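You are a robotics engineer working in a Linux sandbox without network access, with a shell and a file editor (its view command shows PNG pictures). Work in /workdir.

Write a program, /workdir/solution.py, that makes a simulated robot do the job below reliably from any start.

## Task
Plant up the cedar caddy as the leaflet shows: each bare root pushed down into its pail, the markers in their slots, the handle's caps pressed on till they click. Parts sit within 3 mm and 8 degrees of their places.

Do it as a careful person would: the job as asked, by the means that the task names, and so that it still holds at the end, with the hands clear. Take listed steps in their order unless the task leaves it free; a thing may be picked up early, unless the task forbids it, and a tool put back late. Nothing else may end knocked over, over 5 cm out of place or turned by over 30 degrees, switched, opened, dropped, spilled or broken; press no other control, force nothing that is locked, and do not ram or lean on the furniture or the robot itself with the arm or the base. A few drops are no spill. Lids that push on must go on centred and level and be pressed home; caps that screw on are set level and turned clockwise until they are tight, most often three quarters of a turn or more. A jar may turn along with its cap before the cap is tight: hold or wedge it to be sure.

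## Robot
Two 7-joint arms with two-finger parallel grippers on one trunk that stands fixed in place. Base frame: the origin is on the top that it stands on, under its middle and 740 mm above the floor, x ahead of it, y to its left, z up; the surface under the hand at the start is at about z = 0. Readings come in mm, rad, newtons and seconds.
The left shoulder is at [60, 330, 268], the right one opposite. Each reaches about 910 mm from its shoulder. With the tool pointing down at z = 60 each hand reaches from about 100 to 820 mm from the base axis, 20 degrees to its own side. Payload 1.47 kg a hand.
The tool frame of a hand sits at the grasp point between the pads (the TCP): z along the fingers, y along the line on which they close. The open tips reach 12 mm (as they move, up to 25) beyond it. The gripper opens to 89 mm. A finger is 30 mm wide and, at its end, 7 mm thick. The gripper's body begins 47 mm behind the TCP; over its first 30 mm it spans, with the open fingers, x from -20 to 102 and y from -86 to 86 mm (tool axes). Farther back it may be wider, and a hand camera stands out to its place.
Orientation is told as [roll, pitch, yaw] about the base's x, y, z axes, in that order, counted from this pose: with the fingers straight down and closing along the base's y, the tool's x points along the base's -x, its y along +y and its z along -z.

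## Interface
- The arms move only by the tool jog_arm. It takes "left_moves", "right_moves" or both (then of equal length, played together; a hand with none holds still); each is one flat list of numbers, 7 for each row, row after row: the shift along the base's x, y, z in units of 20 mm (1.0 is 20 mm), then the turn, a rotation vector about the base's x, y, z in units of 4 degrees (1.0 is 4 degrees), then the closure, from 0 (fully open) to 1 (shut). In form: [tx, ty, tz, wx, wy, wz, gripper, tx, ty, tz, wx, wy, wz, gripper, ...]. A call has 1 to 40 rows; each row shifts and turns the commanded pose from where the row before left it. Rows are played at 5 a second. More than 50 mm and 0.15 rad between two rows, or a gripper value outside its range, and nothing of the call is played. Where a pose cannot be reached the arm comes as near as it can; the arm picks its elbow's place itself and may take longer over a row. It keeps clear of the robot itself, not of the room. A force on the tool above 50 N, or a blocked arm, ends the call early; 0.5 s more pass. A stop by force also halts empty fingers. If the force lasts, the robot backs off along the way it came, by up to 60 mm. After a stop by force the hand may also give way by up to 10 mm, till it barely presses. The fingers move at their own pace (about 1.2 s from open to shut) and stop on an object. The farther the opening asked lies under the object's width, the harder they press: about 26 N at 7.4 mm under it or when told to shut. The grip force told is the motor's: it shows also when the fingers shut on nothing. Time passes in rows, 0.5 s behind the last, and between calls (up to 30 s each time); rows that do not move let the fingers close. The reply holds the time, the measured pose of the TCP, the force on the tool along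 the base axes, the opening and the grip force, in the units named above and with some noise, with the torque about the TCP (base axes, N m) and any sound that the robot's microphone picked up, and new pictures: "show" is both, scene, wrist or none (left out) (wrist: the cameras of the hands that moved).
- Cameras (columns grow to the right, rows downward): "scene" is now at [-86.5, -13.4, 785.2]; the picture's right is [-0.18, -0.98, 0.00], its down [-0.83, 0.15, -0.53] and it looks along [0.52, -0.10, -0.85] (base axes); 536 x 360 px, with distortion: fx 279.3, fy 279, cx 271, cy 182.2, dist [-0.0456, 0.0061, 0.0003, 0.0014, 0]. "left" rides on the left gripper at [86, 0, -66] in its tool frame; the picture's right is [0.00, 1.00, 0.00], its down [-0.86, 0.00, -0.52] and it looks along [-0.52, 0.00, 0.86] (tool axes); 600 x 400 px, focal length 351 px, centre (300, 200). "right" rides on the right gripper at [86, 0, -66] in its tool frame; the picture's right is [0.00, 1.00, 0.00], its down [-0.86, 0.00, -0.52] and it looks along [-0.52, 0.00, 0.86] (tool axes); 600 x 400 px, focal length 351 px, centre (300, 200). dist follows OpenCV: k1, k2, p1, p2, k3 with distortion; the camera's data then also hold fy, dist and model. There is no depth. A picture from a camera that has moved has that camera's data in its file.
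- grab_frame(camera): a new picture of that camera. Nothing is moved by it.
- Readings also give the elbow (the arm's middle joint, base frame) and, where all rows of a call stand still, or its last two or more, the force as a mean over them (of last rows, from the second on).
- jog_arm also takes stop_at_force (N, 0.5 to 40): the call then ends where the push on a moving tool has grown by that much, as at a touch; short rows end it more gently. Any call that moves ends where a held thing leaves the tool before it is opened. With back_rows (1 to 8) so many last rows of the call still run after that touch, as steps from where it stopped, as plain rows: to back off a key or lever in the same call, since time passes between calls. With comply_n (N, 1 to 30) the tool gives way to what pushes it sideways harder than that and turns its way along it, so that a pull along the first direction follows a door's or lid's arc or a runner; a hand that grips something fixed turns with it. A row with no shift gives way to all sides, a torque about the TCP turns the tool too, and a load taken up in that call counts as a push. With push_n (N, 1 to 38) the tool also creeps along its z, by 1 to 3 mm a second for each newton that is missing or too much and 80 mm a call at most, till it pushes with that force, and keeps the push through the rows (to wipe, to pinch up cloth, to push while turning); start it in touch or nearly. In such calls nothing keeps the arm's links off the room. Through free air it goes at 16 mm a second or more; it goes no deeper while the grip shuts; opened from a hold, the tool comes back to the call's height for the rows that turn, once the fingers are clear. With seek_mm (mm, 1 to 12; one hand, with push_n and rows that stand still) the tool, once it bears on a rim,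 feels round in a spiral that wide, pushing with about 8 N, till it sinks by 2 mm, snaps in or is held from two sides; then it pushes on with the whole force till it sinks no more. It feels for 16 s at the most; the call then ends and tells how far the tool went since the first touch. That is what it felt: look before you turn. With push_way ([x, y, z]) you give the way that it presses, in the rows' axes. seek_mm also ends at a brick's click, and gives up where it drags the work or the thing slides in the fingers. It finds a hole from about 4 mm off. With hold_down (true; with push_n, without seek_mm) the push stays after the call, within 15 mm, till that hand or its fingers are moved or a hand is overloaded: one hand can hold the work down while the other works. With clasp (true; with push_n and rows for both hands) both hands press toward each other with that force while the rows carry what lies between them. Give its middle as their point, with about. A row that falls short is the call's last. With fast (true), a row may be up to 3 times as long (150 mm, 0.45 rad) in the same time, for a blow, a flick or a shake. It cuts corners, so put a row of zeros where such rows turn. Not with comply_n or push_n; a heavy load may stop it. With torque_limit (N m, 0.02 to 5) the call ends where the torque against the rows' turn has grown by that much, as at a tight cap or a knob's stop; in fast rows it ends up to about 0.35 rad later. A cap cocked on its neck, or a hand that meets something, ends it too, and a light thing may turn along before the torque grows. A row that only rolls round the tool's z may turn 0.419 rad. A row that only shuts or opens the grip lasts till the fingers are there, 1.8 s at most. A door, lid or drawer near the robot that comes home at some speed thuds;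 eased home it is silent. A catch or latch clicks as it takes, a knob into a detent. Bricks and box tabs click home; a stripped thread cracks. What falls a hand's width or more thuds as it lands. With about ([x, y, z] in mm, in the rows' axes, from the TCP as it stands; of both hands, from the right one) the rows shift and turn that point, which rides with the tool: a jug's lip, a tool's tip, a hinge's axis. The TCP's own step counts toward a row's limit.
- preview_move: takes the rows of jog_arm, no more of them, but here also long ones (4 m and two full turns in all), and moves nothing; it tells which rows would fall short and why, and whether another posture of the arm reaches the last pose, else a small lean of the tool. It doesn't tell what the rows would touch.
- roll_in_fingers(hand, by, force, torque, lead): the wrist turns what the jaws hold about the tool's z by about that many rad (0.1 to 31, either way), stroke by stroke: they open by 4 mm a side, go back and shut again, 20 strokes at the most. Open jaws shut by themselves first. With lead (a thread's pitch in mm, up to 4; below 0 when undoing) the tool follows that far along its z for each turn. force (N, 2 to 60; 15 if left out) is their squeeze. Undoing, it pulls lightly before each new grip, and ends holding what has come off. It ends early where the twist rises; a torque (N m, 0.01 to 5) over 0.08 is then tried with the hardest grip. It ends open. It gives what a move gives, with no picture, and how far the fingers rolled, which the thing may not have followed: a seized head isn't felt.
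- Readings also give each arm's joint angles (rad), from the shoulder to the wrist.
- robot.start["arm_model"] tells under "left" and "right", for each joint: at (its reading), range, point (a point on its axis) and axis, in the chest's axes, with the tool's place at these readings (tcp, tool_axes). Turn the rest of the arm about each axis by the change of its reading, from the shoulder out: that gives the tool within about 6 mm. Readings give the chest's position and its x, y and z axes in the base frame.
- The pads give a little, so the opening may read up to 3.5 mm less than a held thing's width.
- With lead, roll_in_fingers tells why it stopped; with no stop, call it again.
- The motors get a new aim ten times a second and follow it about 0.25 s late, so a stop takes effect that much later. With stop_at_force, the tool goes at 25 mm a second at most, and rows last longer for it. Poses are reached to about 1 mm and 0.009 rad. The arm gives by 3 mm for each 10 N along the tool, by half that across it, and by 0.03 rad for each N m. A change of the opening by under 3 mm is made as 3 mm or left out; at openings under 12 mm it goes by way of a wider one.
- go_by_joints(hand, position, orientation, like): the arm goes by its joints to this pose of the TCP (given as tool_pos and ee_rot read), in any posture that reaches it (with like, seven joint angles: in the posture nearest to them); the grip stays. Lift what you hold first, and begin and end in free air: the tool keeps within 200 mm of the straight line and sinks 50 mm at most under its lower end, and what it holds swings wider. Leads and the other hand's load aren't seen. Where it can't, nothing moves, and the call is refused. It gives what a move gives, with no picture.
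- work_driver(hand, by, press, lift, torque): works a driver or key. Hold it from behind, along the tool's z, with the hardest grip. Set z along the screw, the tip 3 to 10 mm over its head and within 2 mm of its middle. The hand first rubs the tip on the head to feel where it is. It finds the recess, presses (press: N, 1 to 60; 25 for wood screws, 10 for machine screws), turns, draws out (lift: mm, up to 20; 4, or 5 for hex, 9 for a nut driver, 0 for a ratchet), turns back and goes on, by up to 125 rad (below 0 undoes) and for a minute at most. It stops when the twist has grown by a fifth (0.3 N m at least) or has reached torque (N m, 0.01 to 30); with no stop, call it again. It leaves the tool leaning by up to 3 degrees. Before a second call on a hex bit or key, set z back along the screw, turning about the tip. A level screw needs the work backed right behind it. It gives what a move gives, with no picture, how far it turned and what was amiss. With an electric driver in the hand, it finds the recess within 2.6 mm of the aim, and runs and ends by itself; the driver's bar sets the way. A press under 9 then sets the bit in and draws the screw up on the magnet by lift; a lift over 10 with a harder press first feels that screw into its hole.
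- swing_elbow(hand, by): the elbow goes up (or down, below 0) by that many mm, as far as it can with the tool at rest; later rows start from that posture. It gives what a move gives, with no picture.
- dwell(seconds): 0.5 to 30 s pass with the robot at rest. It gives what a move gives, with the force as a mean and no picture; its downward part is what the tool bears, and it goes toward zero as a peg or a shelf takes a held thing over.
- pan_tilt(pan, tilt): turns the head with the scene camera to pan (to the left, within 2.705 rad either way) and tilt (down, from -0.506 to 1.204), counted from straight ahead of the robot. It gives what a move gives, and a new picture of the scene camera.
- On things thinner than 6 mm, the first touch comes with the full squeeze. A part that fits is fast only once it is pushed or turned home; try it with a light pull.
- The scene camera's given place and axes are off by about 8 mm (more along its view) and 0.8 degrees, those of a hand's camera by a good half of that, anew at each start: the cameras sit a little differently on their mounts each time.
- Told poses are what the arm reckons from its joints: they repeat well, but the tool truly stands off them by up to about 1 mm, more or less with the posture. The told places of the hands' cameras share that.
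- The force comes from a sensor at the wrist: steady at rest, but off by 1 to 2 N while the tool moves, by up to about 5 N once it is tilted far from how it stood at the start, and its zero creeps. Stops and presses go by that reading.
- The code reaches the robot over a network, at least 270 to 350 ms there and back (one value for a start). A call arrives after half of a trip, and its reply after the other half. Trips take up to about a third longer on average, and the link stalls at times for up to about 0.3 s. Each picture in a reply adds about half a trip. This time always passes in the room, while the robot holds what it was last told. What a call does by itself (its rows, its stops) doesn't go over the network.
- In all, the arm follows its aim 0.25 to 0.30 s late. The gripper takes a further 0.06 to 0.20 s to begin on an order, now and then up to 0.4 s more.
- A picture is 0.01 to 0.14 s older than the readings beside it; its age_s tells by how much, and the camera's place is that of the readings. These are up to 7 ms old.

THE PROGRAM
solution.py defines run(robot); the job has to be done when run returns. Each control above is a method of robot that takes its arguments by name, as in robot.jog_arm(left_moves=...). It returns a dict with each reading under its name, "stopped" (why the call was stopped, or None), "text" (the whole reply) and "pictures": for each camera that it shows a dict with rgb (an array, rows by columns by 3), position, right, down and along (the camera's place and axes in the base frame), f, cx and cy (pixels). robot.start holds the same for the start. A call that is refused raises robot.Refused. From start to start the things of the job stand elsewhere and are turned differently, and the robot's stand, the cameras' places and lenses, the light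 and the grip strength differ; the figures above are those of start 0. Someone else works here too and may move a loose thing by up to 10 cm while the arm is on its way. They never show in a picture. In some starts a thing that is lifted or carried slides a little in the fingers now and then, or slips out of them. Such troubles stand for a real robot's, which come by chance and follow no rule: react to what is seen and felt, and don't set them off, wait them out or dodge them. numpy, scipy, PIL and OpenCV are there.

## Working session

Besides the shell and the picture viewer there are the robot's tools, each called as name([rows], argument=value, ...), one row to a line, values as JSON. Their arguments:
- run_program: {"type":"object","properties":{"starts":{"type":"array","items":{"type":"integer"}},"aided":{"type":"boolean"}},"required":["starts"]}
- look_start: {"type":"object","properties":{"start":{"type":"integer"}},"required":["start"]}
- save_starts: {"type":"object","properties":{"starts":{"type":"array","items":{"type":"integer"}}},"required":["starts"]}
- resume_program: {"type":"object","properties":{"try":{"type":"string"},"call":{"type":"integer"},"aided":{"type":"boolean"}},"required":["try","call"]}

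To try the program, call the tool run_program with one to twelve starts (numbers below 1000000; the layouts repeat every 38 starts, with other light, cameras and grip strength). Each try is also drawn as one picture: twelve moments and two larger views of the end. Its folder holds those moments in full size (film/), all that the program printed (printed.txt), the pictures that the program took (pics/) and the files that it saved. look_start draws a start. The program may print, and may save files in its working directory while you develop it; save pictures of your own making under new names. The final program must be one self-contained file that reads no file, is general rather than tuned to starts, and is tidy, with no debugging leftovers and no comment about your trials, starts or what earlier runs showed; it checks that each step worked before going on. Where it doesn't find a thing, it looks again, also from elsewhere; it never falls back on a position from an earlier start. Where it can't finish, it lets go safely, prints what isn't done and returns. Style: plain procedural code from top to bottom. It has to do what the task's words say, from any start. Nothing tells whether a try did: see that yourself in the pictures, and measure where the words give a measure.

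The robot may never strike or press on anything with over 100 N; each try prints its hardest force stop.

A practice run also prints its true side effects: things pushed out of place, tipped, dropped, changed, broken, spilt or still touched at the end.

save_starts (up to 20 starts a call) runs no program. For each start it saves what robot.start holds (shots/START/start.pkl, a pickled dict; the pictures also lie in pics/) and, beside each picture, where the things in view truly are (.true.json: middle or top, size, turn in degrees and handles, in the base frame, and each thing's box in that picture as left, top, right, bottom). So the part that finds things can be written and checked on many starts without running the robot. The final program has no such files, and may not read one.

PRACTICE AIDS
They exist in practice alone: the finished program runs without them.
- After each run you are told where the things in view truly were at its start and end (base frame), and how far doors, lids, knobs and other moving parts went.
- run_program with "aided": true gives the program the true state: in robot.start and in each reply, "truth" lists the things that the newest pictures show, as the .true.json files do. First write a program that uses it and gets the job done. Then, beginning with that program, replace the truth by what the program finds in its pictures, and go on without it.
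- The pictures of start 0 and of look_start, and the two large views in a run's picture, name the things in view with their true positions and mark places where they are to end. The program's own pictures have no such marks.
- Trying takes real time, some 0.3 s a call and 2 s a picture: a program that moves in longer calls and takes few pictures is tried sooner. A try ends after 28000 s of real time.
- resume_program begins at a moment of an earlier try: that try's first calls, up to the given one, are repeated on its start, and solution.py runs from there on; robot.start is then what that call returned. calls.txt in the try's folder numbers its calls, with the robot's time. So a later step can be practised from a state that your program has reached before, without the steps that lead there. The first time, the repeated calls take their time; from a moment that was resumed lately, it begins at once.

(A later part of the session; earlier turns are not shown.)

```bash
cd /workdir && ls && ls src && wc -l src/*.py && cat x6.py && cat build.py && cat final.py && grep -n '"soil"' src/*.py
```

```text
ba0.py
build.py
cal0.npy
collect_old.py
dat.py
dev.py
e1.py
ed.py
exlib.py
final.py
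g.py
gx.py
gx2.py
gx3.py
gx4.py
gx5.py
gx6.py
gx7.py
lay.py
log.sh
mont.py
ov.py
pics
runs
shots
solution.py
src
src_049
src_051
start0
t_a.py
t_cal.py
t_col.py
t_crop2.py
t_crop3.py
t_crops.py
t_dim.py
t_find.py
t_find2.py
t_fit.py
t_fit2.py
t_fit3.py
t_fp.py
t_prof.py
t_rng.py
t_x.py
tab.py
vis.py
x1.py
x2.py
x3.py
x4.py
x5.py
x6.py
a_head.py
b_move.py
c_see.py
d_find.py
e_fit.py
f_plan.py
g_look.py
g_with.py
h_pails.py
i_rosettes.py
j_markers.py
k_bar.py
l_caps.py
m_run.py
x_dev.py
    34 src/a_head.py
   230 src/b_move.py
   211 src/c_see.py
   187 src/d_find.py
   268 src/e_fit.py
   223 src/f_plan.py
   290 src/g_look.py
   212 src/g_with.py
    78 src/h_pails.py
   180 src/i_rosettes.py
   129 src/j_markers.py
   226 src/k_bar.py
    89 src/l_caps.py
    22 src/m_run.py
    53 src/x_dev.py
  2432 total
def lay_markers():
    if state['grey'] and state['robot'].start['pictures']['left']['rgb'].mean()<62: seat_pails()
    for marker in [t for t in state['things'] if t['kind']=='marker'][:3]:
        hand,pick=choose_grip(marker,plan_marker)
        if not pick or not reach_for(hand,pick,marker,4): continue
        set_gap(hand,0,still=5); shift(hand,70*UP,step=12)
        if holding(hand,1): set_aside(hand,pick['grip'],marker)
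    global CAP_CALLS
    CAP_CALLS=CALLS[0]+560
"""build.py stage[,stage...] [run checkpoint]  -> dev solution.py"""
import glob,sys,base64,zlib,re
src=''.join(open(f).read() for f in sorted(glob.glob('/workdir/src/[a-v]_*.py')))+open('/workdir/src/x_dev.py').read()
if len(sys.argv)>4: src+=open(sys.argv[4]).read()
restore=None; first=0
if len(sys.argv)>2 and sys.argv[2]!='-':
    restore=base64.b64encode(zlib.compress(open(f'/workdir/runs/{sys.argv[2]}/cp_{sys.argv[3]}.pkl','rb').read())).decode()
    first=int(re.search(r'#(\d+) checkpoint '+sys.argv[3],open(f'/workdir/runs/{sys.argv[2]}/debug.txt').read())[1]); print('resume at call',first)
src+=f'\ndef run(robot):\n    dev_run(robot,[{sys.argv[1]}],{restore!r},{first})\n'
compile(src,'solution','exec'); open('/workdir/solution.py','w').write(src)
"""final.py -> solution.py without dev code"""
import glob,re
src=''.join(open(f).read() for f in sorted(glob.glob('/workdir/src/[a-v]_*.py')))
out=[]; L=src.split('\n'); i=0
while i<len(L):
    if L[i].lstrip().startswith('DEBUG('):
        d=0
        while True:
            d+=L[i].count('(')-L[i].count(')'); i+=1
            if d==0: break
        continue
    out.append(L[i]); i+=1
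src='\n'.join(out); assert 'DEBUG' not in src and 'tell(' not in src
compile(src,'solution','exec'); open('/workdir/solution.py','w').write(src); print(len(out),'lines')
src/d_find.py:7:        "cap": (-172, -122, 0.13), "soil": (-37, -10, 0.15), "collar": (-105, -62, 0.3),
src/d_find.py:99:    soil, found = coloured(pic, "soil"), [(at, 0.3) for _, at in painted(pic, "pail", 32.0, 1400, 3800)]
```

```bash
cd /workdir && sed -i 's/"soil": (-37, -10, 0.15)/"soil": (-39, -10, 0.15)/' src/d_find.py && sed -i 's/mean()<62/mean()<72/' x6.py && python build.py look_round,lay_markers,set_markers - - x6.py && cat src/a_head.py src/b_move.py src/j_markers.py src/x_dev.py
```

```text
from functools import lru_cache
from itertools import product

import cv2
import numpy as np
from scipy import ndimage
from scipy.optimize import least_squares
from scipy.spatial.transform import Rotation

HANDS = ("left", "right")
SHOULDER = {"left": np.array([60.0, 330.0]), "right": np.array([60.0, -330.0])}
MAST = np.array([-14.0, 0.0])
SHOULDER_Z, LONGEST = 268.0, 635.0
UP = np.array([0.0, 0.0, 1.0])
FINGERS_DOWN = np.diag([-1.0, 1.0, -1.0])
CAMERA_AT = np.array([86.0, 0.0, -66.0])
CAMERA_ALONG = np.array([-0.5172, 0.0, 0.8559])
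HAND_CORNERS = np.array([(0, 0, 70), (108, 0, -60), (-57, 0, -81)] + [(x, y, z) for x in (-22, 22) for y, z in ((-55, 25), (55, 25), (-86, -45), (86, -45))])
OPEN = 89.0
SAFE_Z = 250.0
PARKED = [0.17, -0.89, -0.74, 2.2, -0.55, 1.65, 0.6]

# The caddy's frame: x away from the robot, y to the left, origin on the table under its middle.
PLACES_Y = (102.0, 34.0, -34.0, -102.0)
PAIL_X, SLOT_X, DECK_Z, MAT_Z, SOIL_Z = 10.0, -40.0, 42.0, 8.0, 58.5
RACK_PLACES = [(110.0, y, 60.0) for y in (135.0, 205.0, 275.0, 345.0)]
PEG_TOPS = [(10.0, 150.0, 159.0), (10.0, -150.0, 159.0)]
STAND_HOLES = [(x, y, 36.0) for x in (-35.0, 55.0) for y in (-225.0, -310.0)]

# What the leaflet shows in these four places, from left to right.
PAILS = MARKERS = ("green", "yellow", "white", "blue")
ROSETTES = ("pale", "blue", "red", "pink")

state = {}


# ---------------------------------------------------------------- moving the arms

def unit(v):
    return np.asarray(v, float) / max(np.linalg.norm(v), 1e-9)


def rotation(vector):
    return Rotation.from_rotvec(vector).as_matrix()


def rotvec(R):
    return Rotation.from_matrix(R).as_rotvec()


def swing(a, b):
    """The shortest rotation that takes the direction a to the direction b."""
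    about = np.cross(a, b)
    if np.linalg.norm(about) < 1e-7 and np.dot(a, b) < 0:
        return rotation(np.pi * unit(np.cross(a, (0.6, 0.8, 0.1))))
    return rotation(unit(about) * np.arctan2(np.linalg.norm(about), np.dot(a, b)))


def angle(a, b):
    return np.degrees(np.arctan2(np.linalg.norm(np.cross(a, b)), np.dot(a, b)))


def facing(yaw, pitch=0.0, roll=0.0):
    """Tool axes for angles in degrees; a positive pitch lifts the camera's side of the hand."""
    return Rotation.from_euler("xyz", [roll, pitch, yaw], degrees=True).as_matrix() @ FINGERS_DOWN


def tip_reach(gap):
    """How far the fingertips stand beyond the TCP at this opening."""
    return np.sqrt(55.0 ** 2 - (35.465 - (OPEN - gap) / 2) ** 2) - 30.04


def reading(hand, name):
    return np.array(state["reply"][hand + "_" + name], float)


def pose(hand):
    return reading(hand, "tool_pos"), facing(*np.degrees(reading(hand, "ee_rot"))[::-1])


def rows_for(hand, poses, step=48.0):
    p0, R0 = state["aim"][hand]
    rows = []
    for p, R in poses:
        turn = rotvec(R @ R0.T)
        n = int(np.ceil(max(np.linalg.norm(p - p0) / step, np.linalg.norm(turn) / 0.145, 0.01)))
        rows += [[*((p - p0) / n / 20), *(np.degrees(turn) / n / 4), state["closure"][hand]]] * n
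        p0, R0 = p, R
    return rows


def play(hand, poses, step=48.0, still=0, **options):
    """Moves through the poses; False if the call was stopped or fell short on the way."""
    rows = rows_for(hand, poses, step) + [[0.0] * 6 + [state["closure"][hand]]] * still
    for i in range(0, len(rows), 40):
        moves = {hand + "_moves": [float(v) for row in rows[i:i + 40] for v in row]}
        state["reply"] = reply = state["robot"].jog_arm(**moves, **options)
        state["heard"] += str(reply.get("heard", ""))
        ended = reply["stopped"] or hand + " hand out of reach" in reply["text"]
        if ended or "push_n" in options:
            state["aim"][hand] = pose(hand)
        if ended:
            return False
    if poses and "push_n" not in options:
        state["aim"][hand] = poses[-1]
    return True


def shift(hand, by, **options):
    p, R = state["aim"][hand]
    return play(hand, [(p + by, R)], **options)


def set_gap(hand, gap, still=2):
    state["closure"][hand] = float(np.clip(1 - gap / OPEN, 0, 1))
    play(hand, [], still=still)


def polar(hand, p, R):
    """A pose as bearing, radius and height from the shoulder, wrist turn and lean."""
    out = p[:2] - SHOULDER[hand]
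    bearing = np.arctan2(out[1], out[0])
    lean = swing(-UP, R[:, 2])
    upright = lean.T @ R
    wrist = (np.arctan2(-upright[1, 0], -upright[0, 0]) - bearing) % (2 * np.pi)
    return np.array([bearing, np.linalg.norm(out), p[2], wrist, *(rotation(-bearing * UP) @ rotvec(lean))[:2]])


def unpolar(hand, q):
    p = np.array([*(SHOULDER[hand] + q[1] * np.array([np.cos(q[0]), np.sin(q[0])])), q[2]])
    return p, rotation(q[0] * UP) @ rotation([q[4], q[5], 0]) @ facing(np.degrees(q[3]))


def under_leaflet(p, R):
    """How far a hand at this pose has to rise to pass well over the leaflet."""
    if state["caddy"] is None:
        return 0.0
    x, y, z = caddy_local(p + HAND_CORNERS @ R.T).T
    return np.max((np.minimum(1.39 * (x - 150), 300) - z).clip(0) * (np.abs(y) < 270))


def stretch(hand, p, R):
    """How far the wrist is from the shoulder when the hand is at this pose."""
    x, y, z = (p - (*SHOULDER[hand], SHOULDER_Z)) @ R - 269 * UP
    return np.hypot(np.hypot(x, y) - 76, z)


def within_reach(hand, p, R):
    """The place, drawn toward the shoulder as far as the arm needs."""
    inward = unit((*(SHOULDER[hand] - p[:2]), 0))
    return next((p + far * inward for far in range(0, 400, 3) if stretch(hand, p + far * inward, R) < LONGEST), p)


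def overhead(p):
    """A low place raised out of the clutter, and off the robot's own columns."""
    away = min((p[:2] - base for base in (MAST, *SHOULDER.values())), key=np.linalg.norm)
    return p if p[2] >= 160 else np.array([*(p[:2] + unit(away) * max(150 - np.linalg.norm(away), 0)), 190])


def route(hand, p, R, height=SAFE_Z):
    """Up to a safe height, round the shoulder without winding the wrist past its stop, and down."""
    p0, R0 = state["aim"][hand]
    a, b = polar(hand, overhead(p0), R0), polar(hand, overhead(p), R)
    a[2], b[2] = max(a[2], height), max(b[2], height)
    d = b - a
    length = np.linalg.norm([d[0] * max(a[1], b[1]), d[1], d[2]])
    n = int(np.ceil(max(length / 46, np.linalg.norm([d[0] + d[3], d[4], d[5]]) / 0.135, 1)))
    way = [(q + UP * under_leaflet(q, Q), Q) for q, Q in (unpolar(hand, a + d * i / n) for i in range(n + 1))]
    way = [(overhead(p0), R0)] * int(p0[2] < 160) + way + [(overhead(p), R)] * int(p[2] < 160)
    return [(within_reach(hand, q, Q), Q) for q, Q in way] + [(p, R)]


def travel(hand, p, R, height=SAFE_Z, still=1):
    """True if the hand got there. Where the arm falls short it tries a higher way; after a touch it does not go on."""
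    for higher in (0, 0, 90):
        state["aim"][hand] = pose(hand)
        play(hand, route(hand, p, R, height + higher), still=still)
        q, Q = pose(hand)
        if np.linalg.norm(q - p) < 4 and np.linalg.norm(rotvec(Q @ R.T)) < 0.04:
            return True
        DEBUG(hand, "travel failed", p, q, np.degrees(polar(hand, p, R)[3]), stretch(hand, p, R))
        if state["reply"]["stopped"] and "held thing" not in state["reply"]["stopped"]:
            break
    state["aim"][hand] = pose(hand)
    return False


def reachable(hand, poses):
    """Asks the robot whether it could go to the first of these poses and on through the others."""
    way = route(hand, *poses[0])
    way = way[:-2:max(1, len(way) // 12)] + way[-2:] + poses[1:]
    p0, R0 = state["aim"][hand]
    rows = []
    for p, R in way:
        rows += [*((p - p0) / 20), *(np.degrees(rotvec(R @ R0.T)) / 4), state["closure"][hand]]
        p0, R0 = p, R
    try:
        reply = state["robot"].preview_move(**{hand + "_moves": [float(v) for v in rows]})
    except state["robot"].Refused:
        return False
    return hand + " hand would fall short" not in reply


def wound(hand):
    """Whether the shoulder has turned itself toward its stop."""
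    return abs(reading(hand, "joint angles")[0]) > 2.3


def park(hand):
    """Takes a hand out to its own side, where the other cannot meet it, and into an easy posture."""
    side = 1 if hand == "left" else -1
    p, R = np.array([230.0, 600.0 * side, 330.0]), facing(180 + 58 * side)
    there = np.linalg.norm(pose(hand)[0] - p) < 10 or travel(hand, p, R)
    if not there or np.abs(reading(hand, "joint angles") - PARKED)[:3].max() > 1.1:
        shift(hand, max(380 - pose(hand)[0][2], 0) * UP, step=20)
        state["reply"] = state["robot"].go_by_joints(hand=hand, position=p.tolist(), orientation=[0.0, 0.0, float(np.radians(-122 * side))], like=PARKED)
        state["aim"][hand] = pose(hand)


def other(hand):
    return HANDS[1 - HANDS.index(hand)]


def force(hand):
    return reading(hand, "ft_force")


def lower(hand, p, R, limit):
    """A slow straight move that ends at a touch; True if nothing was touched."""
    return play(hand, [(p, R)], step=8, still=1, stop_at_force=limit)


def push_down(hand, lowest, most, step):
    """Goes down in small steps and gives way sideways, till this height, this force or a snap; gives the force."""
    play(hand, [], still=3)
    zero, heard = force(hand), len(state["heard"])
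    for _ in range(45):
        load, left = force(hand) - zero, pose(hand)[0][2] - lowest
        if left < 0.4 or load[2] > most or "snap" in state["heard"][heard:]:
            break
        if not shift(hand, (0.15 * load[0], 0.15 * load[1], -min(step, left + 0.3)), still=3):
            break
    return force(hand)[2] - zero[2]


def settle(hand, p, R, point=np.zeros(3), tolerance=0.35):
    """Comes down to a pose from above, again and again, till the tool's point is there despite the joints' play."""
    goal, aim = p + R @ point, p.copy()
    for _ in range(6):
        play(hand, [(aim + UP * up, R) for up in (20, 12, 6, 2, 0)], still=1)
        q, Q = pose(hand)
        error = goal - (q + Q @ point)
        if np.linalg.norm(error[:2]) < tolerance and abs(error[2]) < 1.2:
            break
        aim = aim + error
    return error


def begin(robot):
    state.update(robot=robot, reply=robot.start, heard="", caddy=None, failed=[], things=[], placed=[], not_there=[], grey={}, picks={},
                 thorough=False, untouched=False)
    state["fix"] = {hand: np.zeros(7) for hand in HANDS}
    state["aim"] = {hand: pose(hand) for hand in HANDS}
    state["closure"] = {hand: float(np.clip(1 - reading(hand, "finger_gap") / 88.7, 0, 1)) for hand in HANDS}


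# ---------------------------------------------------------------- step 3: the markers

def slot_place(colour):
    return on_caddy((SLOT_X, PLACES_Y[MARKERS.index(colour)], DECK_Z))


def plan_marker(hand, marker):
    """A grip from above on the two faces of the head; a fallen marker is pinched by the edges of its stem."""
    columns, options = obstacles(marker["at"], marker), []
    for side in (1, -1):
        if marker["axis"][2] > 0.8:
            grip = dict(leaning_grip(0, 5, 3, 20), side=side * np.sign(marker["axes"][:, 1] @ caddy_axes()[:, 0]))
            places = slot_poses(hand, grip, marker["colour"], marker)
            options += paired(tool_poses(hand, grip, marker["at"], marker["axis"], columns, (0,), UP, side * marker["axes"][:, 1]), places) if places else []
            continue
        for lean, along, wide in [(lean, along, wide) for lean in (90, 75, 105, 60) for along in (34, 42, 50) for wide in (26, 19)]:
            grip = leaning_grip(side * lean, 2, 12, wide, -along, cost=abs(lean - 90) / 3 + (along - 34) / 4 + (26 - wide) / 3 + 4 * (side < 0))
            options += tool_poses(hand, grip, marker["at"], marker["axis"], columns, (0, 180), closing=marker["axes"][:, 0])
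    return options


def hand_over(giver, held):
    """The other hand takes a marker by the faces of its head; held is the head's place and axes in the giver's tool axes."""
    taker, side = other(giver), 1 if giver == "right" else -1
    head, axes = np.array([330.0, 0.0, 330.0]), upright_axes(unit((0, side, 1)), (0, -side, 1))
    R, grip = axes @ held[1].T, dict(leaning_grip(0, 5, 3, 20), side=0)
    Q = upright_axes(-axes[:, 2], np.cross(-axes[:, 2], (1, 0, 0)))
    set_gap(taker, 24, still=0)
    if not travel(giver, head - R @ held[0], R) or not travel(taker, head - Q @ (grip["point"] + 90 * UP), Q, 420):
        return None
    pics = []
    for aside in (45, -35, 0):
        play(taker, [(head - Q @ (grip["point"] + (0, aside, 70)), Q)], step=20, still=2)
        pics.append(take_picture(taker))
    head, axes, clear = fit_pose(pics, MARKER, head, axes, 2.5, 4)
    DEBUG(taker, "handed", head, axes[:, 2], axes[:, 1], clear)
    Q = upright_axes(-axes[:, 2], axes[:, 1] * np.sign(axes[:, 1] @ Q[:, 1]))
    p = head + 0.5 * axes[:, 1] - Q @ grip["point"]
    if clear > 0.4 and holding(giver, 6) and play(taker, [(p - 40 * Q[:, 2], Q), (p - 30 * Q[:, 2], Q)], step=10, still=2):
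        if lower(taker, 2 * p - 30 * Q[:, 2] - pose(taker)[0], Q, 3):
            set_gap(taker, 0, still=5)
            if holding(taker, 1):
                let_go(giver, 30, -R[:, 2])
                park(giver)
                return grip
    set_gap(taker, 24, still=4)
    play(taker, [(p - 90 * Q[:, 2], Q)], step=15)
    park(taker)
    return None


def slot_poses(hand, grip, colour, without=None):
    """The marker keeps the face that it showed in the rack; one that has fallen goes in either way round."""
    slot = slot_place(colour)
    return tool_poses(hand, grip, slot + 25 * UP, UP, obstacles(slot, without), (0,) if grip["side"] else (0, 180), UP,
                      (grip["side"] or 1) * caddy_axes()[:, 0])


def insert_marker(hand, grip, colour):
    """Feeds the stem into its slot; False if it missed."""
    place = first_reachable(hand, slot_poses(hand, grip, colour))
    if not place:
        return False
    slot, R = slot_place(colour), place["R"]
    pics = side_views(hand, place["p"] + 20 * UP, R, grip, slot, 50)
    found = find_mark(pics, slot, (2.0, 6.0), 7, caddy_axes())
    DEBUG(hand, "slot", found is not None and found - slot, place["room"])
    if not pics or not holding(hand, 1):
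        return False
    p = place["p"] + (0 if found is None else (found - slot) * (1, 1, 0))
    settle(hand, p + 36 * UP, R, grip["point"] - 50 * grip["axis"], 0.5)
    short = seek(hand, p[2], 20, 33, 12)
    DEBUG(hand, "marker in", short, pose(hand)[0] - p)
    if short < 9:
        let_go(hand, 14)
        return True
    play(hand, [(pose(hand)[0] + 45 * UP, R)], step=10)
    return False


def is_slotted(hand, colour):
    """Whether the marker stands in its slot; one that has not sunk right down is pressed home."""
    place = slot_place(colour) + 25 * UP
    for _ in range(3):
        pics = [view_from(hand, place + (140, aside, 220), 180, 0) for aside in (-70, 70)]
        fits = [fit_pose(pics, MARKER, place + up * UP, upright_axes(UP, caddy_axes()[:, 0]), 1.5, 1.5) for up in (0, 6, 12)]
        at, axes, clear = max(fits, key=lambda fit: fit[2] - 0.004 * (fit[0][2] - place[2]))
        DEBUG(hand, "slotted", at - place, axes[:, 2], clear, tell(colour + " marker"))
        if clear < 0.53 or np.linalg.norm((at - place)[:2]) > 5:
            return False
        if at[2] < place[2] + 2.5 or press_on(hand, place + 12 * UP, None, at[2] - place[2], 10, 1.0) < place[2] + 14:
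            return True
    return False


def set_markers():
    for _ in range(40):
        if not still_wanted("marker", MARKERS):
            return
        marker = next_thing("marker")
        hand, pick = choose_grip(marker, plan_marker)
        if not pick or not reach_for(hand, pick, marker, 4):
            continue
        grip, colour, fallen, inserted = pick["grip"], marker["colour"], marker["axis"][2] <= 0.8, False
        if fallen:
            play(hand, [(pose(hand)[0] + 2.5 * UP, pick["R"])])
            push_down(hand, pick["p"][2] - 3, 2.5, 0.8)
        set_gap(hand, 8 * fallen, still=5)
        p, R = pose(hand)
        play(hand, [(p + up * UP, pick["R"]) for up in (8, 20, 70)], step=12)
        if fallen and holding(hand, 6):
            DEBUG(hand, "pinched", p - pick["p"])
            taken = hand_over(hand, ((marker["at"] - p) @ R, R.T @ marker["axes"]))
            if not taken:
                put_back(hand)
                continue
            hand, grip = other(hand), taken
        for _ in range(3):
            if not inserted and holding(hand, 1):
                grip = measure_held(hand, grip, MARKER) or grip
                inserted = holding(hand, 1) and insert_marker(hand, grip, colour)
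        if not inserted and holding(hand, 1):
            set_aside(hand, grip, marker)
        elif is_slotted(hand, colour):
            forget(marker)
            state["placed"].append(dict(marker, at=slot_place(colour) + 25 * UP, axis=UP))
    raise GiveUp("the markers could not all be set")

import pickle,time as _time,base64,zlib
np.set_printoptions(precision=1,suppress=True,linewidth=190)
VERBOSE=open('debug.txt','w')
def V(*a): return np.array(a,float)
def fmt(a):
    if isinstance(a,(float,np.floating)): return f'{a:.2f}'
    if isinstance(a,np.ndarray): return np.array2string(a,precision=2 if np.abs(a).max()<=1.001 else 1).replace('  ',' ')
    if isinstance(a,(tuple,list)): return '('+' '.join(map(fmt,a))+')'
    return str(a)
def DEBUG(h,*a):
    r=state['reply']
    print(f"#{CALLS[0]} t{r['time']:.0f}",h[0],*map(fmt,a),'| F',fmt(force(h)),'gap',r[h+'_finger_gap'],r[h+'_finger_force'],r.get('heard',''),(r['stopped'] or '')[:50],file=VERBOSE,flush=True)
CALLS=[0]; PICS=[]; CAP_CALLS=1700
class Counted:
    def __init__(s,r): s.r=r; s.start=r.start; s.Refused=r.Refused
    def __getattr__(s,n):
        def f(**k):
            if CALLS[0]>CAP_CALLS: raise GiveUp('too many calls')
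            CALLS[0]+=1; r=getattr(s.r,n)(**k)
            if n=='jog_arm' and r['stopped'] and 'stop_at_force' not in k and 'push_n' not in k: print(f'#{CALLS[0]} STOP',r['stopped'][:90],file=VERBOSE,flush=True)
            if n=='jog_arm' and 'out of reach' in r['text']: print(f'#{CALLS[0]} SHORT',[v for k,v in r.items() if 'out of reach' in k][0][:110],r['left_joint angles' if 'left_moves' in k else 'right_joint angles'],file=VERBOSE,flush=True)
            if n=='preview_move' and 'fall short' in str(r): print(f'#{CALLS[0]} PREVIEW',str(r)[str(r).find('fall short')+10:][:120],file=VERBOSE,flush=True)
            if n=='go_by_joints': print(f'#{CALLS[0]} BY JOINTS',file=VERBOSE,flush=True)
            if 'thud' in str(r.get('heard','')): print(f'#{CALLS[0]} THUD',file=VERBOSE,flush=True)
            if n=='grab_frame' and 'truth' in r: state['truth']=r['truth']
            return r
        return f
_take=take_picture
def take_picture(hand):
    pic=_take(hand); PICS.append(dict(pic,rgb=cv2.imencode('.png',pic['rgb'].astype('u1'))[1],free=cv2.imencode('.png',pic['free'])[1],call=CALLS[0],poses={h:pose(h) for h in HANDS},q=reading(hand,'joint angles'),truth=state.get('truth'))); return pic
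def tell(name):
    T=state.get('truth') or []; T=T['things'] if isinstance(T,dict) else T
    return [(t['name'],t['centre'],t['tilt']) for t in T if name in t['name']]
def strip(t): return t
def checkpoint(name):
    s={k:state[k] for k in('caddy','fix','grey','not_there','failed')}; s.update({k:[strip(t) for t in state[k]] for k in('things','placed')})
    pickle.dump(s,open(f'cp_{name}.pkl','wb')); print(f'#{CALLS[0]} checkpoint',name,file=VERBOSE,flush=True)
def dev_run(robot,stages,restore=None,first=0):
    t0=_time.time(); begin(Counted(robot)); CALLS[0]=first; done=[]
    if restore: state.update(pickle.loads(zlib.decompress(base64.b64decode(restore))),views=[])
    try:
        for st in stages:
            st(); checkpoint(st.__name__); done.append(st.__name__)
    except Exception as e:
        if not isinstance(e,GiveUp):
            import traceback; traceback.print_exc(); traceback.print_exc(file=VERBOSE)
        print('GIVEUP',e); print('GIVEUP',e,file=VERBOSE)
    except GiveUp as e: print('GIVEUP',e); print('GIVEUP',e,file=VERBOSE)
    finally:
        VERBOSE.flush()
        pickle.dump(dict(pics=PICS,fix=state['fix'],grey=state['grey'],caddy=state.get('caddy')),open('pics.pkl','wb'))
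    print('done',done[-1:],CALLS[0],'calls',len(PICS),'pics',round(_time.time()-t0),'s')
```

```bash
cd /workdir && cat src/g_with.py src/m_run.py
```

```text
# ---------------------------------------------------------------- with a part in the hand

def squeeze(hand):
    """The fingers' mean force, once what they hold has come to rest."""
    forces = []
    for _ in range(9):
        if len(forces) < 3:
            forces = forces + [reading(hand, "finger_force")] if play(hand, [], still=1) else []
    return np.mean(forces or [0.0])


def holding(hand, least):
    return reading(hand, "finger_gap") > least and (reading(hand, "finger_force") > 1.1 or squeeze(hand) > 0.5)


def in_tool(pic, hand):
    """The picture with its camera placed in a hand's tool axes, for measuring what that hand holds."""
    p, R = pose(hand)
    return dict(pic, at=(pic["at"] - p) @ R, axes=R.T @ pic["axes"])


def silhouette(pic, empty):
    """Pale where a picture differs from one of the same view with nothing in it."""
    change = np.log(cv2.GaussianBlur(pic["rgb"], (0, 0), 0.6) + 10) - np.log(cv2.GaussianBlur(empty["rgb"], (0, 0), 0.6) + 10)
    change = np.linalg.norm(change - np.median(change[::5, ::5], (0, 1)), axis=2)
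    return repainted(pic, np.tanh(np.maximum(change - 0.06, 0) / 0.7))


def show_held(hand):
    """Silhouettes of the held part from three sides, taken beside the caddy by the other hand's camera and set right on the fingertips."""
    viewer, side = other(hand), 1 if hand == "right" else -1
    station, looking = np.array([330.0, np.clip(state["caddy"][1] - 270 * side, -400, 400), 330.0]), facing(-90 * side, -50)
    yaws = [180 - 55 * side, 180 + 5 * side, 180 + 65 * side]
    if not travel(hand, station + 80 * UP, facing(yaws[0])):
        return []
    travel(viewer, station + (0, 200 * side, -36) - looking @ CAMERA_AT, looking, height=330, still=2)
    empty, pics, turns = take_picture(viewer), [], []
    for yaw in yaws:
        travel(hand, station, facing(yaw), still=2)
        pics.append(in_tool(take_picture(viewer), hand))
        turns.append(pose(hand)[1])
    park(viewer)
    gap = reading(hand, "finger_gap")
    tips = np.array([[0, y * (gap / 2 + 3.5), tip_reach(gap)] for y in (-1, 1)])

    def score(mean, tries, turn):
        return sum(match(pic, FINGERTIP, tip + mean @ R, np.eye(3), tip + tries @ R, np.eye(3)[None], turn < 3)[0]
                   for pic, R in zip(pics, turns) for tip in tips) * (1 - (np.linalg.norm(tries, axis=1) / 14) ** 2)

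    offset = climb(score, np.zeros(3), (1.5, 1, 1.5))[0]
    DEBUG(hand, " arms' offset", offset)
    return [dict(silhouette(pic, empty), at=pic["at"] - offset @ R) for pic, R in zip(pics, turns)]


def measure_held(hand, grip, shape, below=0.0):
    """The grip as it really is, or None; the shape's origin lies so far below the grip's point."""
    pics, fits = show_held(hand), []
    if not pics or not holding(hand, grip["shut"] / 3):
        return None
    for pivot in (0, 12, -12, 26, -26):
        axis = rotation([0, np.radians(pivot), 0]) @ grip["axis"]
        fits.append(fit_pose(pics, shape, grip["point"] - below * axis, upright_axes(axis, (0, 1, 0)), 2.5, np.array([5, 5, 0]), 10, 150))
    origin, axes, clear = fit_pose(pics, shape, *max(fits, key=lambda fit: fit[2])[:2], 0.8, np.array([3, 3, 0]))
    DEBUG(hand, "held", origin + below * axes[:, 2], axes[:, 2], "was", grip["point"], grip["axis"], [fit[2] for fit in fits], clear)
    return dict(grip, point=origin + below * axes[:, 2], axis=axes[:, 2]) if clear > 0.3 else None


def slid(hand, before, grip):
    """By how many pixels the held part has moved in the hand since its own camera took an earlier picture."""
    now = in_tool(take_picture(hand), hand)
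    x, y = project(now, grip["point"]).astype(int)
    patches = [edges(pic)[0][y - 35 - more:y + 35 + more, x - 45 - more:x + 45 + more] for pic, more in ((now, 25), (before, 0))]
    score = cv2.matchTemplate(*patches, cv2.TM_CCOEFF_NORMED)
    return np.linalg.norm(np.subtract(np.unravel_index(score.argmax(), score.shape), 25))


def in_sight(p, R, target, columns):
    """Whether the camera of a hand at this pose sees a target."""
    x, y, z = way = unit((target - p) @ R - CAMERA_AT)
    eye, depth = p + R @ CAMERA_AT, way @ CAMERA_ALONG
    line = target + np.arange(25, np.linalg.norm(eye - target), 6)[:, None] * unit(eye - target)
    return abs(y) < 0.7 * depth and abs(x * CAMERA_ALONG[2] - z * CAMERA_ALONG[0]) < 0.48 * depth and distances(line, columns).min() > 5


def side_views(hand, p, R, grip, target, hanging):
    """Three pictures of a target under the held part, from beside a pose and with the hand turned about as there."""
    pitch = np.arcsin(R[2, 0])
    Q = R @ rotation([0, np.clip(pitch, -0.45, 0.15) - pitch, 0])
    aside, behind = unit(Q[:, 1] * (1, 1, 0)), unit(Q[:, 0] * (1, 1, 0))
    points = np.vstack([hand_points(float(grip["shut"])), grip["point"] - hanging * grip["axis"]]) @ Q.T
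    columns = obstacles(target)
    for up in (45, 60, 80, 105):
        middle = p + up * UP + (up - 40) * behind * (Q[2, 0] < -0.3)
        free = {far: clearance(middle + far * aside + points, columns) > 8 and stretch(hand, middle + far * aside, Q) < LONGEST + 6
                for far in range(-60, 61, 10)}
        usable = [far for far in free if all(free[on] for on in free if 0 <= on * np.sign(far) <= abs(far))
                  and in_sight(middle + far * aside, Q, target, columns)]
        if len(usable) >= 7:
            break
    usable, pics = sorted(sorted(usable if len(usable) > 3 else [-30, 0, 30], key=abs)[:9]), []
    if not travel(hand, within_reach(hand, middle, Q), Q):
        return []
    for far in (usable[0], usable[-1], usable[len(usable) // 2]):
        play(hand, [(middle + far * aside, Q)], step=25, still=2)
        pics.append(dict(take_picture(hand), tool=pose(hand)))
    play(hand, [(middle, Q), (p + up * UP, R)], step=25)
    DEBUG(hand, " side views", up, usable[0], usable[-1])
    return pics


def seek(hand, seat_z, inside, rim, push):
    """Comes down on an opening and, where it meets the rim, feels its way in; gives how far above its seat the hand has stayed."""
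    p, R = state["aim"][hand]
    lower(hand, p * (1, 1, 0) + (seat_z - 2) * UP, R, 3)
    above = pose(hand)[0][2] - seat_z
    DEBUG(hand, " touch", above)
    if above <= inside:
        push_down(hand, seat_z - 3, push, 1.0)
    elif above < rim:
        play(hand, [], still=4, push_n=push, seek_mm=4, push_way=[0.0, 0.0, -1.0])
        DEBUG(hand, " sought", pose(hand)[0][2] - seat_z)
    return pose(hand)[0][2] - seat_z


def let_go(hand, gap, way=UP):
    set_gap(hand, gap, still=5)
    state["picks"].pop(hand, None)
    state["aim"][hand] = pose(hand)
    play(hand, [(pose(hand)[0] + far * way, pose(hand)[1]) for far in (5, 12, 25, 55)], step=15)


def put_back(hand):
    """Lets go of a held part where it was taken, or else low over a free spot."""
    if holding(hand, 1):
        state["aim"][hand] = pose(hand)
        shift(hand, 50 * UP, step=10)
        pick = state["picks"].get(hand) or {"p": free_spots(1)[0] + 40 * UP, "R": facing(180), "back": UP}
        if travel(hand, pick["p"] + 70 * UP, pick["R"]):
            lower(hand, pick["p"], pick["R"], 3)
            let_go(hand, reading(hand, "finger_gap") + 12, pick["back"])


def free_spots(count):
    """Places on the board that lie well clear of everything, the best first."""
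    spots = on_caddy([(x, y, MAT_Z) for x in range(-130, 131, 10) for y in range(-360, 361, 10)])
    room = distances(spots + 5 * UP, obstacles(spots[0], within=2000)[1:]).min(1)
    cost = np.linalg.norm(spots - (330, 0, 0), axis=1) / 25 - np.minimum(room, 75)
    chosen = []
    for spot in spots[np.argsort(cost)]:
        if len(chosen) < count and all(np.linalg.norm(spot - known) > 70 for known in chosen):
            chosen.append(spot)
    return chosen


def put_down(hand, grip, kind, tilt):
    """Sets the held part on a free spot with its axis at this tilt; gives the place, or None.

    A lying part is turned so that there is room to take it aslant from its top.
    """
    lying, aslant, options = 0 < tilt < 180, leaning_grip(-40 if kind == "cap" else 40, 5, 33, 56), []
    height = max(radius * np.sin(np.radians(tilt)) - h * np.cos(np.radians(tilt)) for h, radius in PROFILES[kind])
    for spot in free_spots(5):
        columns = obstacles(spot)
        for axis in (direction(azimuth, tilt) for azimuth in (range(0, 360, 30) if lying else (0,))):
            again = cheapest(tool_poses(hand, aslant, spot + 22 * UP, axis, columns, (0,))) if lying else 0
            options += [dict(option, spot=spot, cost=option["cost"] + 1.5 * drop + min(again, 60)) for drop in (1, 4, 7, 10) for option in tool_poses(
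                hand, grip, spot + (height + drop) * UP, axis, columns, (0,) if lying else range(0, 360, 30), UP)]
    place = first_reachable(hand, options, 12, 25)
    if not place or not travel(hand, place["p"] + 30 * UP, place["R"]):
        return None
    lower(hand, place["p"] - UP, place["R"], 2.5)
    let_go(hand, reading(hand, "finger_gap") + 16)
    DEBUG(hand, "put down", place["spot"], tilt, place["room"], place["cost"])
    return place["spot"] + height * UP


def set_aside(hand, grip, thing):
    """Puts the held part down to be taken anew: as handily as the hand can lean, or else as it hangs."""
    lean = angle(grip["axis"], -UP)
    handy = {"pail": 0 if lean < 55 else 84 if lean < 150 else 180, "rosette": np.clip(69, lean - 48, lean + 45),
             "cap": max(lean - 50, 0) if lean < 76 else 90, "marker": np.clip(90, lean - 48, lean + 48)}[thing["kind"]]
    forget(thing)
    for tilt in (handy, lean):
        at = put_down(hand, grip, thing["kind"], tilt)
        if at is not None:
            state["things"].insert(0, dict(thing, at=at, axis=UP))
            return
    raise GiveUp(f"there is no room to put a {thing['kind']} down")


def press_on(hand, top, without, sink, most, step):
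    """Presses a part down with the shut fingertips; gives the height of its top under that force."""
    options = [option for lean in (0, 12, -12) for option in
               tool_poses(hand, leaning_grip(lean, 0, 0, 0, cost=abs(lean) / 3), top, UP, obstacles(top, without), way=UP)]
    option = first_reachable(hand, options)
    if not option:
        raise GiveUp("there is no room to press a part home")
    p, R = option["p"], option["R"]
    set_gap(hand, 0)
    if not travel(hand, p + (sink + 25) * UP, R):
        state["failed"] += [(p, R)] * 4
        return np.inf
    settle(hand, p + (sink + 6) * UP, R, tolerance=0.8)
    lower(hand, state["aim"][hand][0] - (sink + 3) * UP, R, 2.5)
    shift(hand, 2 * UP)
    load = push_down(hand, p[2] - 4, most, step)
    height = top[2] + pose(hand)[0][2] - p[2]
    DEBUG(hand, "pressed", height - top[2], load, option["room"], state["heard"][-30:])
    shift(hand, 40 * UP, step=10)
    return height


# ---------------------------------------------------------------- the whole job

def run(robot):
    begin(robot)
    steps = [("seating the pails", seat_pails), ("planting the rosettes", plant_rosettes), ("setting the markers", set_markers),
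             ("fitting the handle bar", fit_handle), ("pressing on the caps", press_caps)]
    try:
        look_round()
        while steps:
            steps[0][1]()
            steps.pop(0)
        print("The caddy is planted up.")
    except (GiveUp, robot.Refused) as trouble:
        print(f"Stopped: {trouble}. Not done: {', '.join(name for name, _ in steps)}.")
    for hand in sorted(HANDS, key=lambda hand: abs(pose(hand)[0][1])):
        try:
            put_back(hand)
            park(hand)
        except robot.Refused:
            print(f"The {hand} hand could not be taken aside.")
```

run_program(starts=[67,72,46,47,48], aided=true)

```text
start 67: the program ran to its end; ended at 1173 s after 444 calls; force stops 0; side effects: none; picture: runs/054_start67/film.png
truly, at the start (base frame, mm): small green pail middle [380.0, 271.0, 33.0], turned 72.0 degrees; green marker middle [475.0, 185.0, 40.0], turned -90.0 degrees; small yellow pail middle [300.0, 130.0, 33.0], turned -90.0 degrees; yellow marker middle [475.0, 45.0, 40.0], turned -90.0 degrees; small white pail middle [390.0, 130.0, 33.0], turned -90.0 degrees; white marker middle [475.0, 255.0, 40.0], turned -90.0 degrees; small blue pail middle [540.0, 221.0, 31.0], turned 112.0 degrees; blue marker middle [475.0, 115.0, 40.0], turned -90.0 degrees; handle bar middle [147.0, -146.0, 19.0], turned -22.0 degrees; bare-root pale rosette middle [333.0, -315.0, 38.0], turned 118.0 degrees; bare-root blue rosette middle [495.0, -283.0, 31.0], turned 18.0 degrees; bare-root red rosette middle [404.0, -485.0, 14.0], turned 13.0 degrees; bare-root pink rosette middle [509.0, -400.0, 31.0], turned 135.0 degrees; wooden cap middle [201.0, -378.0, 19.0], turned 167.0 degrees; wooden cap middle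 [141.0, -367.0, 11.0], turned 172.0 degrees; cedar caddy middle [365.0, -90.0, 84.0], turned -90.0 degrees
truly, at the end (base frame, mm): small green pail middle [380.0, 271.0, 33.0], turned 72.0 degrees; green marker middle [325.0, 13.0, 48.0], turned 90.0 degrees; small yellow pail middle [300.0, 130.0, 33.0], turned -90.0 degrees; yellow marker middle [234.0, -75.0, 10.0], turned -126.0 degrees; small white pail middle [390.0, 130.0, 33.0], turned -90.0 degrees; white marker middle [325.0, -124.0, 48.0], turned -91.0 degrees; small blue pail middle [540.0, 221.0, 31.0], turned 113.0 degrees; blue marker middle [525.0, -169.0, 10.0], turned -159.0 degrees; handle bar middle [146.0, -146.0, 19.0], turned -22.0 degrees; bare-root pale rosette middle [333.0, -315.0, 38.0], turned 118.0 degrees; bare-root blue rosette middle [495.0, -283.0, 31.0], turned 18.0 degrees; bare-root red rosette middle [404.0, -485.0, 14.0], turned 13.0 degrees; bare-root pink rosette middle [509.0, -400.0, 31.0], turned 135.0 degrees; wooden cap middle [201.0, -378.0, 19.0], turned 167.0 degrees; wooden cap middle [141.0, -367.0, 11.0], turned 172.0 degrees; caddy leaflet middle [636.0, -90.0, 134.0], turned -90.0 degrees
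GIVEUP there is no room to take a marker
done ['lay_markers'] 444 calls 129 pics 1473 s

start 72: the program ran to its end; ended at 1350 s after 635 calls; force stops 0; side effects: none; picture: runs/054_start72/film.png
truly, at the start (base frame, mm): small green pail middle [547.0, 189.0, 29.0], turned -68.0 degrees; green marker middle [475.0, 135.0, 40.0], turned -90.0 degrees; small yellow pail middle [300.0, 80.0, 33.0], turned -90.0 degrees; yellow marker middle [475.0, -5.0, 40.0], turned -90.0 degrees; small white pail middle [390.0, 80.0, 33.0], turned -90.0 degrees; white marker middle [475.0, 205.0, 40.0], turned -90.0 degrees; small blue pail middle [364.0, 229.0, 33.0], turned 61.0 degrees; blue marker middle [475.0, 65.0, 40.0], turned -90.0 degrees; handle bar middle [157.0, -193.0, 7.0], turned -82.0 degrees; bare-root pale rosette middle [431.0, -532.0, 31.0], turned 36.0 degrees; bare-root blue rosette middle [492.0, -403.0, 31.0], turned 104.0 degrees; bare-root red rosette middle [418.0, -452.0, 39.0], turned -90.0 degrees; bare-root pink rosette middle [331.0, -366.0, 38.0], turned -90.0 degrees; wooden cap middle [261.0, -431.0, 19.0], turned -149.0 degrees; wooden cap middle [253.0, -213.0, 19.0], turned -80.0 degrees; cedar caddy middle [365.0, -140.0, 84.0], turned -90.0 degrees
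truly, at the end (base frame, mm): small green pail middle [375.0, -38.0, 41.0], turned -8.0 degrees; green marker middle [326.0, -38.0, 48.0], turned -90.0 degrees; small yellow pail middle [375.0, -106.0, 41.0], turned -81.0 degrees; yellow marker middle [326.0, -106.0, 48.0], turned 90.0 degrees; small white pail middle [376.0, -175.0, 41.0], turned 160.0 degrees; white marker middle [326.0, -174.0, 48.0], turned -90.0 degrees; small blue pail middle [376.0, -241.0, 43.0], turned -1.0 degrees; blue marker middle [326.0, -242.0, 48.0], turned 90.0 degrees; handle bar middle [157.0, -193.0, 7.0], turned -82.0 degrees; bare-root pale rosette middle [431.0, -532.0, 31.0], turned 36.0 degrees; bare-root blue rosette middle [492.0, -403.0, 31.0], turned 104.0 degrees; bare-root red rosette middle [419.0, -452.0, 39.0], turned -90.0 degrees; bare-root pink rosette middle [331.0, -366.0, 38.0], turned -90.0 degrees; wooden cap middle [261.0, -431.0, 19.0], turned -149.0 degrees; wooden cap middle [253.0, -213.0, 19.0], turned -80.0 degrees; cedar caddy middle [365.0, -140.0, 84.0], turned -90.0 degrees
done ['set_markers'] 635 calls 175 pics 1728 s

start 46: the program ran to its end; ended at 796 s after 365 calls; force stops 0; side effects: none; picture: runs/054_start46/film.png
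truly, at the start (base frame, mm): small green pail middle [529.0, 73.0, 33.0], turned 15.0 degrees; green marker middle [475.0, 85.0, 40.0], turned -90.0 degrees; small yellow pail middle [300.0, 30.0, 33.0], turned -90.0 degrees; yellow marker middle [475.0, -55.0, 40.0], turned -90.0 degrees; small white pail middle [390.0, 30.0, 33.0], turned -90.0 degrees; white marker middle [475.0, 155.0, 40.0], turned -90.0 degrees; small blue pail middle [343.0, 225.0, 30.0], turned -142.0 degrees; blue marker middle [475.0, 15.0, 40.0], turned -90.0 degrees; handle bar middle [178.0, -43.0, 7.0], turned -86.0 degrees; bare-root pale rosette middle [418.0, -415.0, 38.0], turned -90.0 degrees; bare-root blue rosette middle [486.0, -461.0, 31.0], turned 159.0 degrees; bare-root red rosette middle [469.0, -557.0, 17.0], turned -42.0 degrees; bare-root pink rosette middle [319.0, -583.0, 31.0], turned -135.0 degrees; wooden cap middle [92.0, -245.0, 11.0], turned -76.0 degrees; wooden cap middle [275.0, -240.0, 19.0], turned -149.0 degrees; cedar caddy middle [365.0, -190.0, 84.0], turned -90.0 degrees
truly, at the end (base frame, mm): small green pail middle [529.0, 73.0, 33.0], turned 15.0 degrees; green marker middle [325.0, -89.0, 48.0], turned 90.0 degrees; small yellow pail middle [300.0, 30.0, 33.0], turned -90.0 degrees; yellow marker middle [325.0, -157.0, 48.0], turned 90.0 degrees; small white pail middle [390.0, 30.0, 33.0], turned -90.0 degrees; white marker middle [325.0, -225.0, 48.0], turned -90.0 degrees; small blue pail middle [343.0, 225.0, 30.0], turned -142.0 degrees; blue marker middle [323.0, -292.0, 48.0], turned -90.0 degrees; handle bar middle [178.0, -43.0, 7.0], turned -86.0 degrees; bare-root pale rosette middle [418.0, -415.0, 38.0], turned -90.0 degrees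; bare-root blue rosette middle [486.0, -461.0, 31.0], turned 159.0 degrees; bare-root red rosette middle [469.0, -557.0, 17.0], turned -42.0 degrees; bare-root pink rosette middle [319.0, -583.0, 31.0], turned -135.0 degrees; wooden cap middle [92.0, -245.0, 11.0], turned -76.0 degrees; wooden cap middle [275.0, -240.0, 19.0], turned -149.0 degrees; cedar caddy middle [364.0, -191.0, 84.0], turned -90.0 degrees
done ['set_markers'] 365 calls 102 pics 1104 s

start 47: the program ran to its end; ended at 876 s after 361 calls; force stops 0; side effects: none; picture: runs/054_start47/film.png
truly, at the start (base frame, mm): small green pail middle [502.0, 329.0, 29.0], turned -101.0 degrees; green marker middle [475.0, 185.0, 40.0], turned -90.0 degrees; small yellow pail middle [300.0, 130.0, 33.0], turned -90.0 degrees; yellow marker middle [475.0, 45.0, 40.0], turned -90.0 degrees; small white pail middle [390.0, 130.0, 33.0], turned -90.0 degrees; white marker middle [475.0, 255.0, 40.0], turned -90.0 degrees; small blue pail middle [393.0, 240.0, 33.0], turned -124.0 degrees; blue marker middle [475.0, 115.0, 40.0], turned -90.0 degrees; handle bar middle [250.0, -90.0, 25.0], turned -90.0 degrees; bare-root pale rosette middle [492.0, -375.0, 31.0], turned -71.0 degrees; bare-root blue rosette middle [386.0, -475.0, 31.0], turned -148.0 degrees; bare-root red rosette middle [418.0, -402.0, 39.0], turned -90.0 degrees; bare-root pink rosette middle [307.0, -483.0, 31.0], turned 176.0 degrees; wooden cap middle [203.0, -28.0, 19.0], turned -46.0 degrees; wooden cap middle [162.0, -351.0, 11.0], turned -8.0 degrees; cedar caddy middle [365.0, -90.0, 84.0], turned -90.0 degrees
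truly, at the end (base frame, mm): green marker middle [325.0, 13.0, 48.0], turned 90.0 degrees; small yellow pail middle [300.0, 130.0, 33.0], turned -90.0 degrees; yellow marker middle [326.0, -56.0, 48.0], turned 90.0 degrees; small white pail middle [390.0, 130.0, 33.0], turned -90.0 degrees; white marker middle [326.0, -124.0, 48.0], turned -89.0 degrees; small blue pail middle [393.0, 240.0, 33.0], turned -124.0 degrees; blue marker middle [326.0, -191.0, 48.0], turned 90.0 degrees; handle bar middle [250.0, -90.0, 25.0], turned -90.0 degrees; bare-root pale rosette middle [492.0, -375.0, 31.0], turned -71.0 degrees; bare-root blue rosette middle [386.0, -475.0, 31.0], turned -148.0 degrees; bare-root red rosette middle [419.0, -402.0, 39.0], turned -90.0 degrees; bare-root pink rosette middle [308.0, -483.0, 31.0], turned 176.0 degrees; wooden cap middle [203.0, -28.0, 19.0], turned -46.0 degrees; wooden cap middle [162.0, -351.0, 11.0], turned -8.0 degrees; cedar caddy middle [366.0, -89.0, 84.0], turned -90.0 degrees; planting board middle [365.0, -90.0, 18.0], turned -90.0 degrees
done ['set_markers'] 361 calls 102 pics 1230 s

start 48: the program ran to its end; ended at 847 s after 370 calls; force stops 0; side effects: none; picture: runs/054_start48/film.png
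truly, at the start (base frame, mm): small green pail middle [385.0, 326.0, 30.0], turned 175.0 degrees; green marker middle [475.0, 185.0, 40.0], turned -90.0 degrees; small yellow pail middle [300.0, 130.0, 33.0], turned -90.0 degrees; yellow marker middle [475.0, 45.0, 40.0], turned -90.0 degrees; small white pail middle [390.0, 130.0, 33.0], turned -90.0 degrees; white marker middle [475.0, 255.0, 40.0], turned -90.0 degrees; small blue pail middle [332.0, 209.0, 33.0], turned 100.0 degrees; blue marker middle [475.0, 115.0, 40.0], turned -90.0 degrees; handle bar middle [250.0, -90.0, 25.0], turned -90.0 degrees; bare-root pale rosette middle [497.0, -362.0, 31.0], turned -7.0 degrees; bare-root blue rosette middle [326.0, -499.0, 23.0], turned 68.0 degrees; bare-root red rosette middle [418.0, -402.0, 39.0], turned -90.0 degrees; bare-root pink rosette middle [451.0, -475.0, 31.0], turned -122.0 degrees; wooden cap middle [179.0, -131.0, 11.0], turned 86.0 degrees; cedar caddy middle [365.0, -90.0, 84.0], turned -90.0 degrees; planting board middle [365.0, -90.0, 18.0], turned -90.0 degrees
truly, at the end (base frame, mm): small green pail middle [385.0, 327.0, 30.0], turned 175.0 degrees; green marker middle [325.0, 13.0, 48.0], turned 90.0 degrees; small yellow pail middle [300.0, 130.0, 33.0], turned -90.0 degrees; yellow marker middle [324.0, -55.0, 48.0], turned 90.0 degrees; small white pail middle [390.0, 130.0, 33.0], turned -90.0 degrees; white marker middle [325.0, -123.0, 48.0], turned -90.0 degrees; small blue pail middle [332.0, 209.0, 33.0], turned 100.0 degrees; blue marker middle [325.0, -191.0, 48.0], turned 90.0 degrees; handle bar middle [250.0, -90.0, 25.0], turned -90.0 degrees; bare-root pale rosette middle [497.0, -362.0, 31.0], turned -7.0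 degrees; bare-root blue rosette middle [326.0, -499.0, 23.0], turned 68.0 degrees; bare-root red rosette middle [419.0, -402.0, 39.0], turned -90.0 degrees; bare-root pink rosette middle [451.0, -475.0, 31.0], turned -122.0 degrees; wooden cap middle [179.0, -131.0, 11.0], turned 86.0 degrees; wooden cap middle [208.0, -450.0, 19.0], turned -42.0 degrees; cedar caddy middle [364.0, -89.0, 84.0], turned -90.0 degrees
done ['set_markers'] 370 calls 107 pics 1187 s
```

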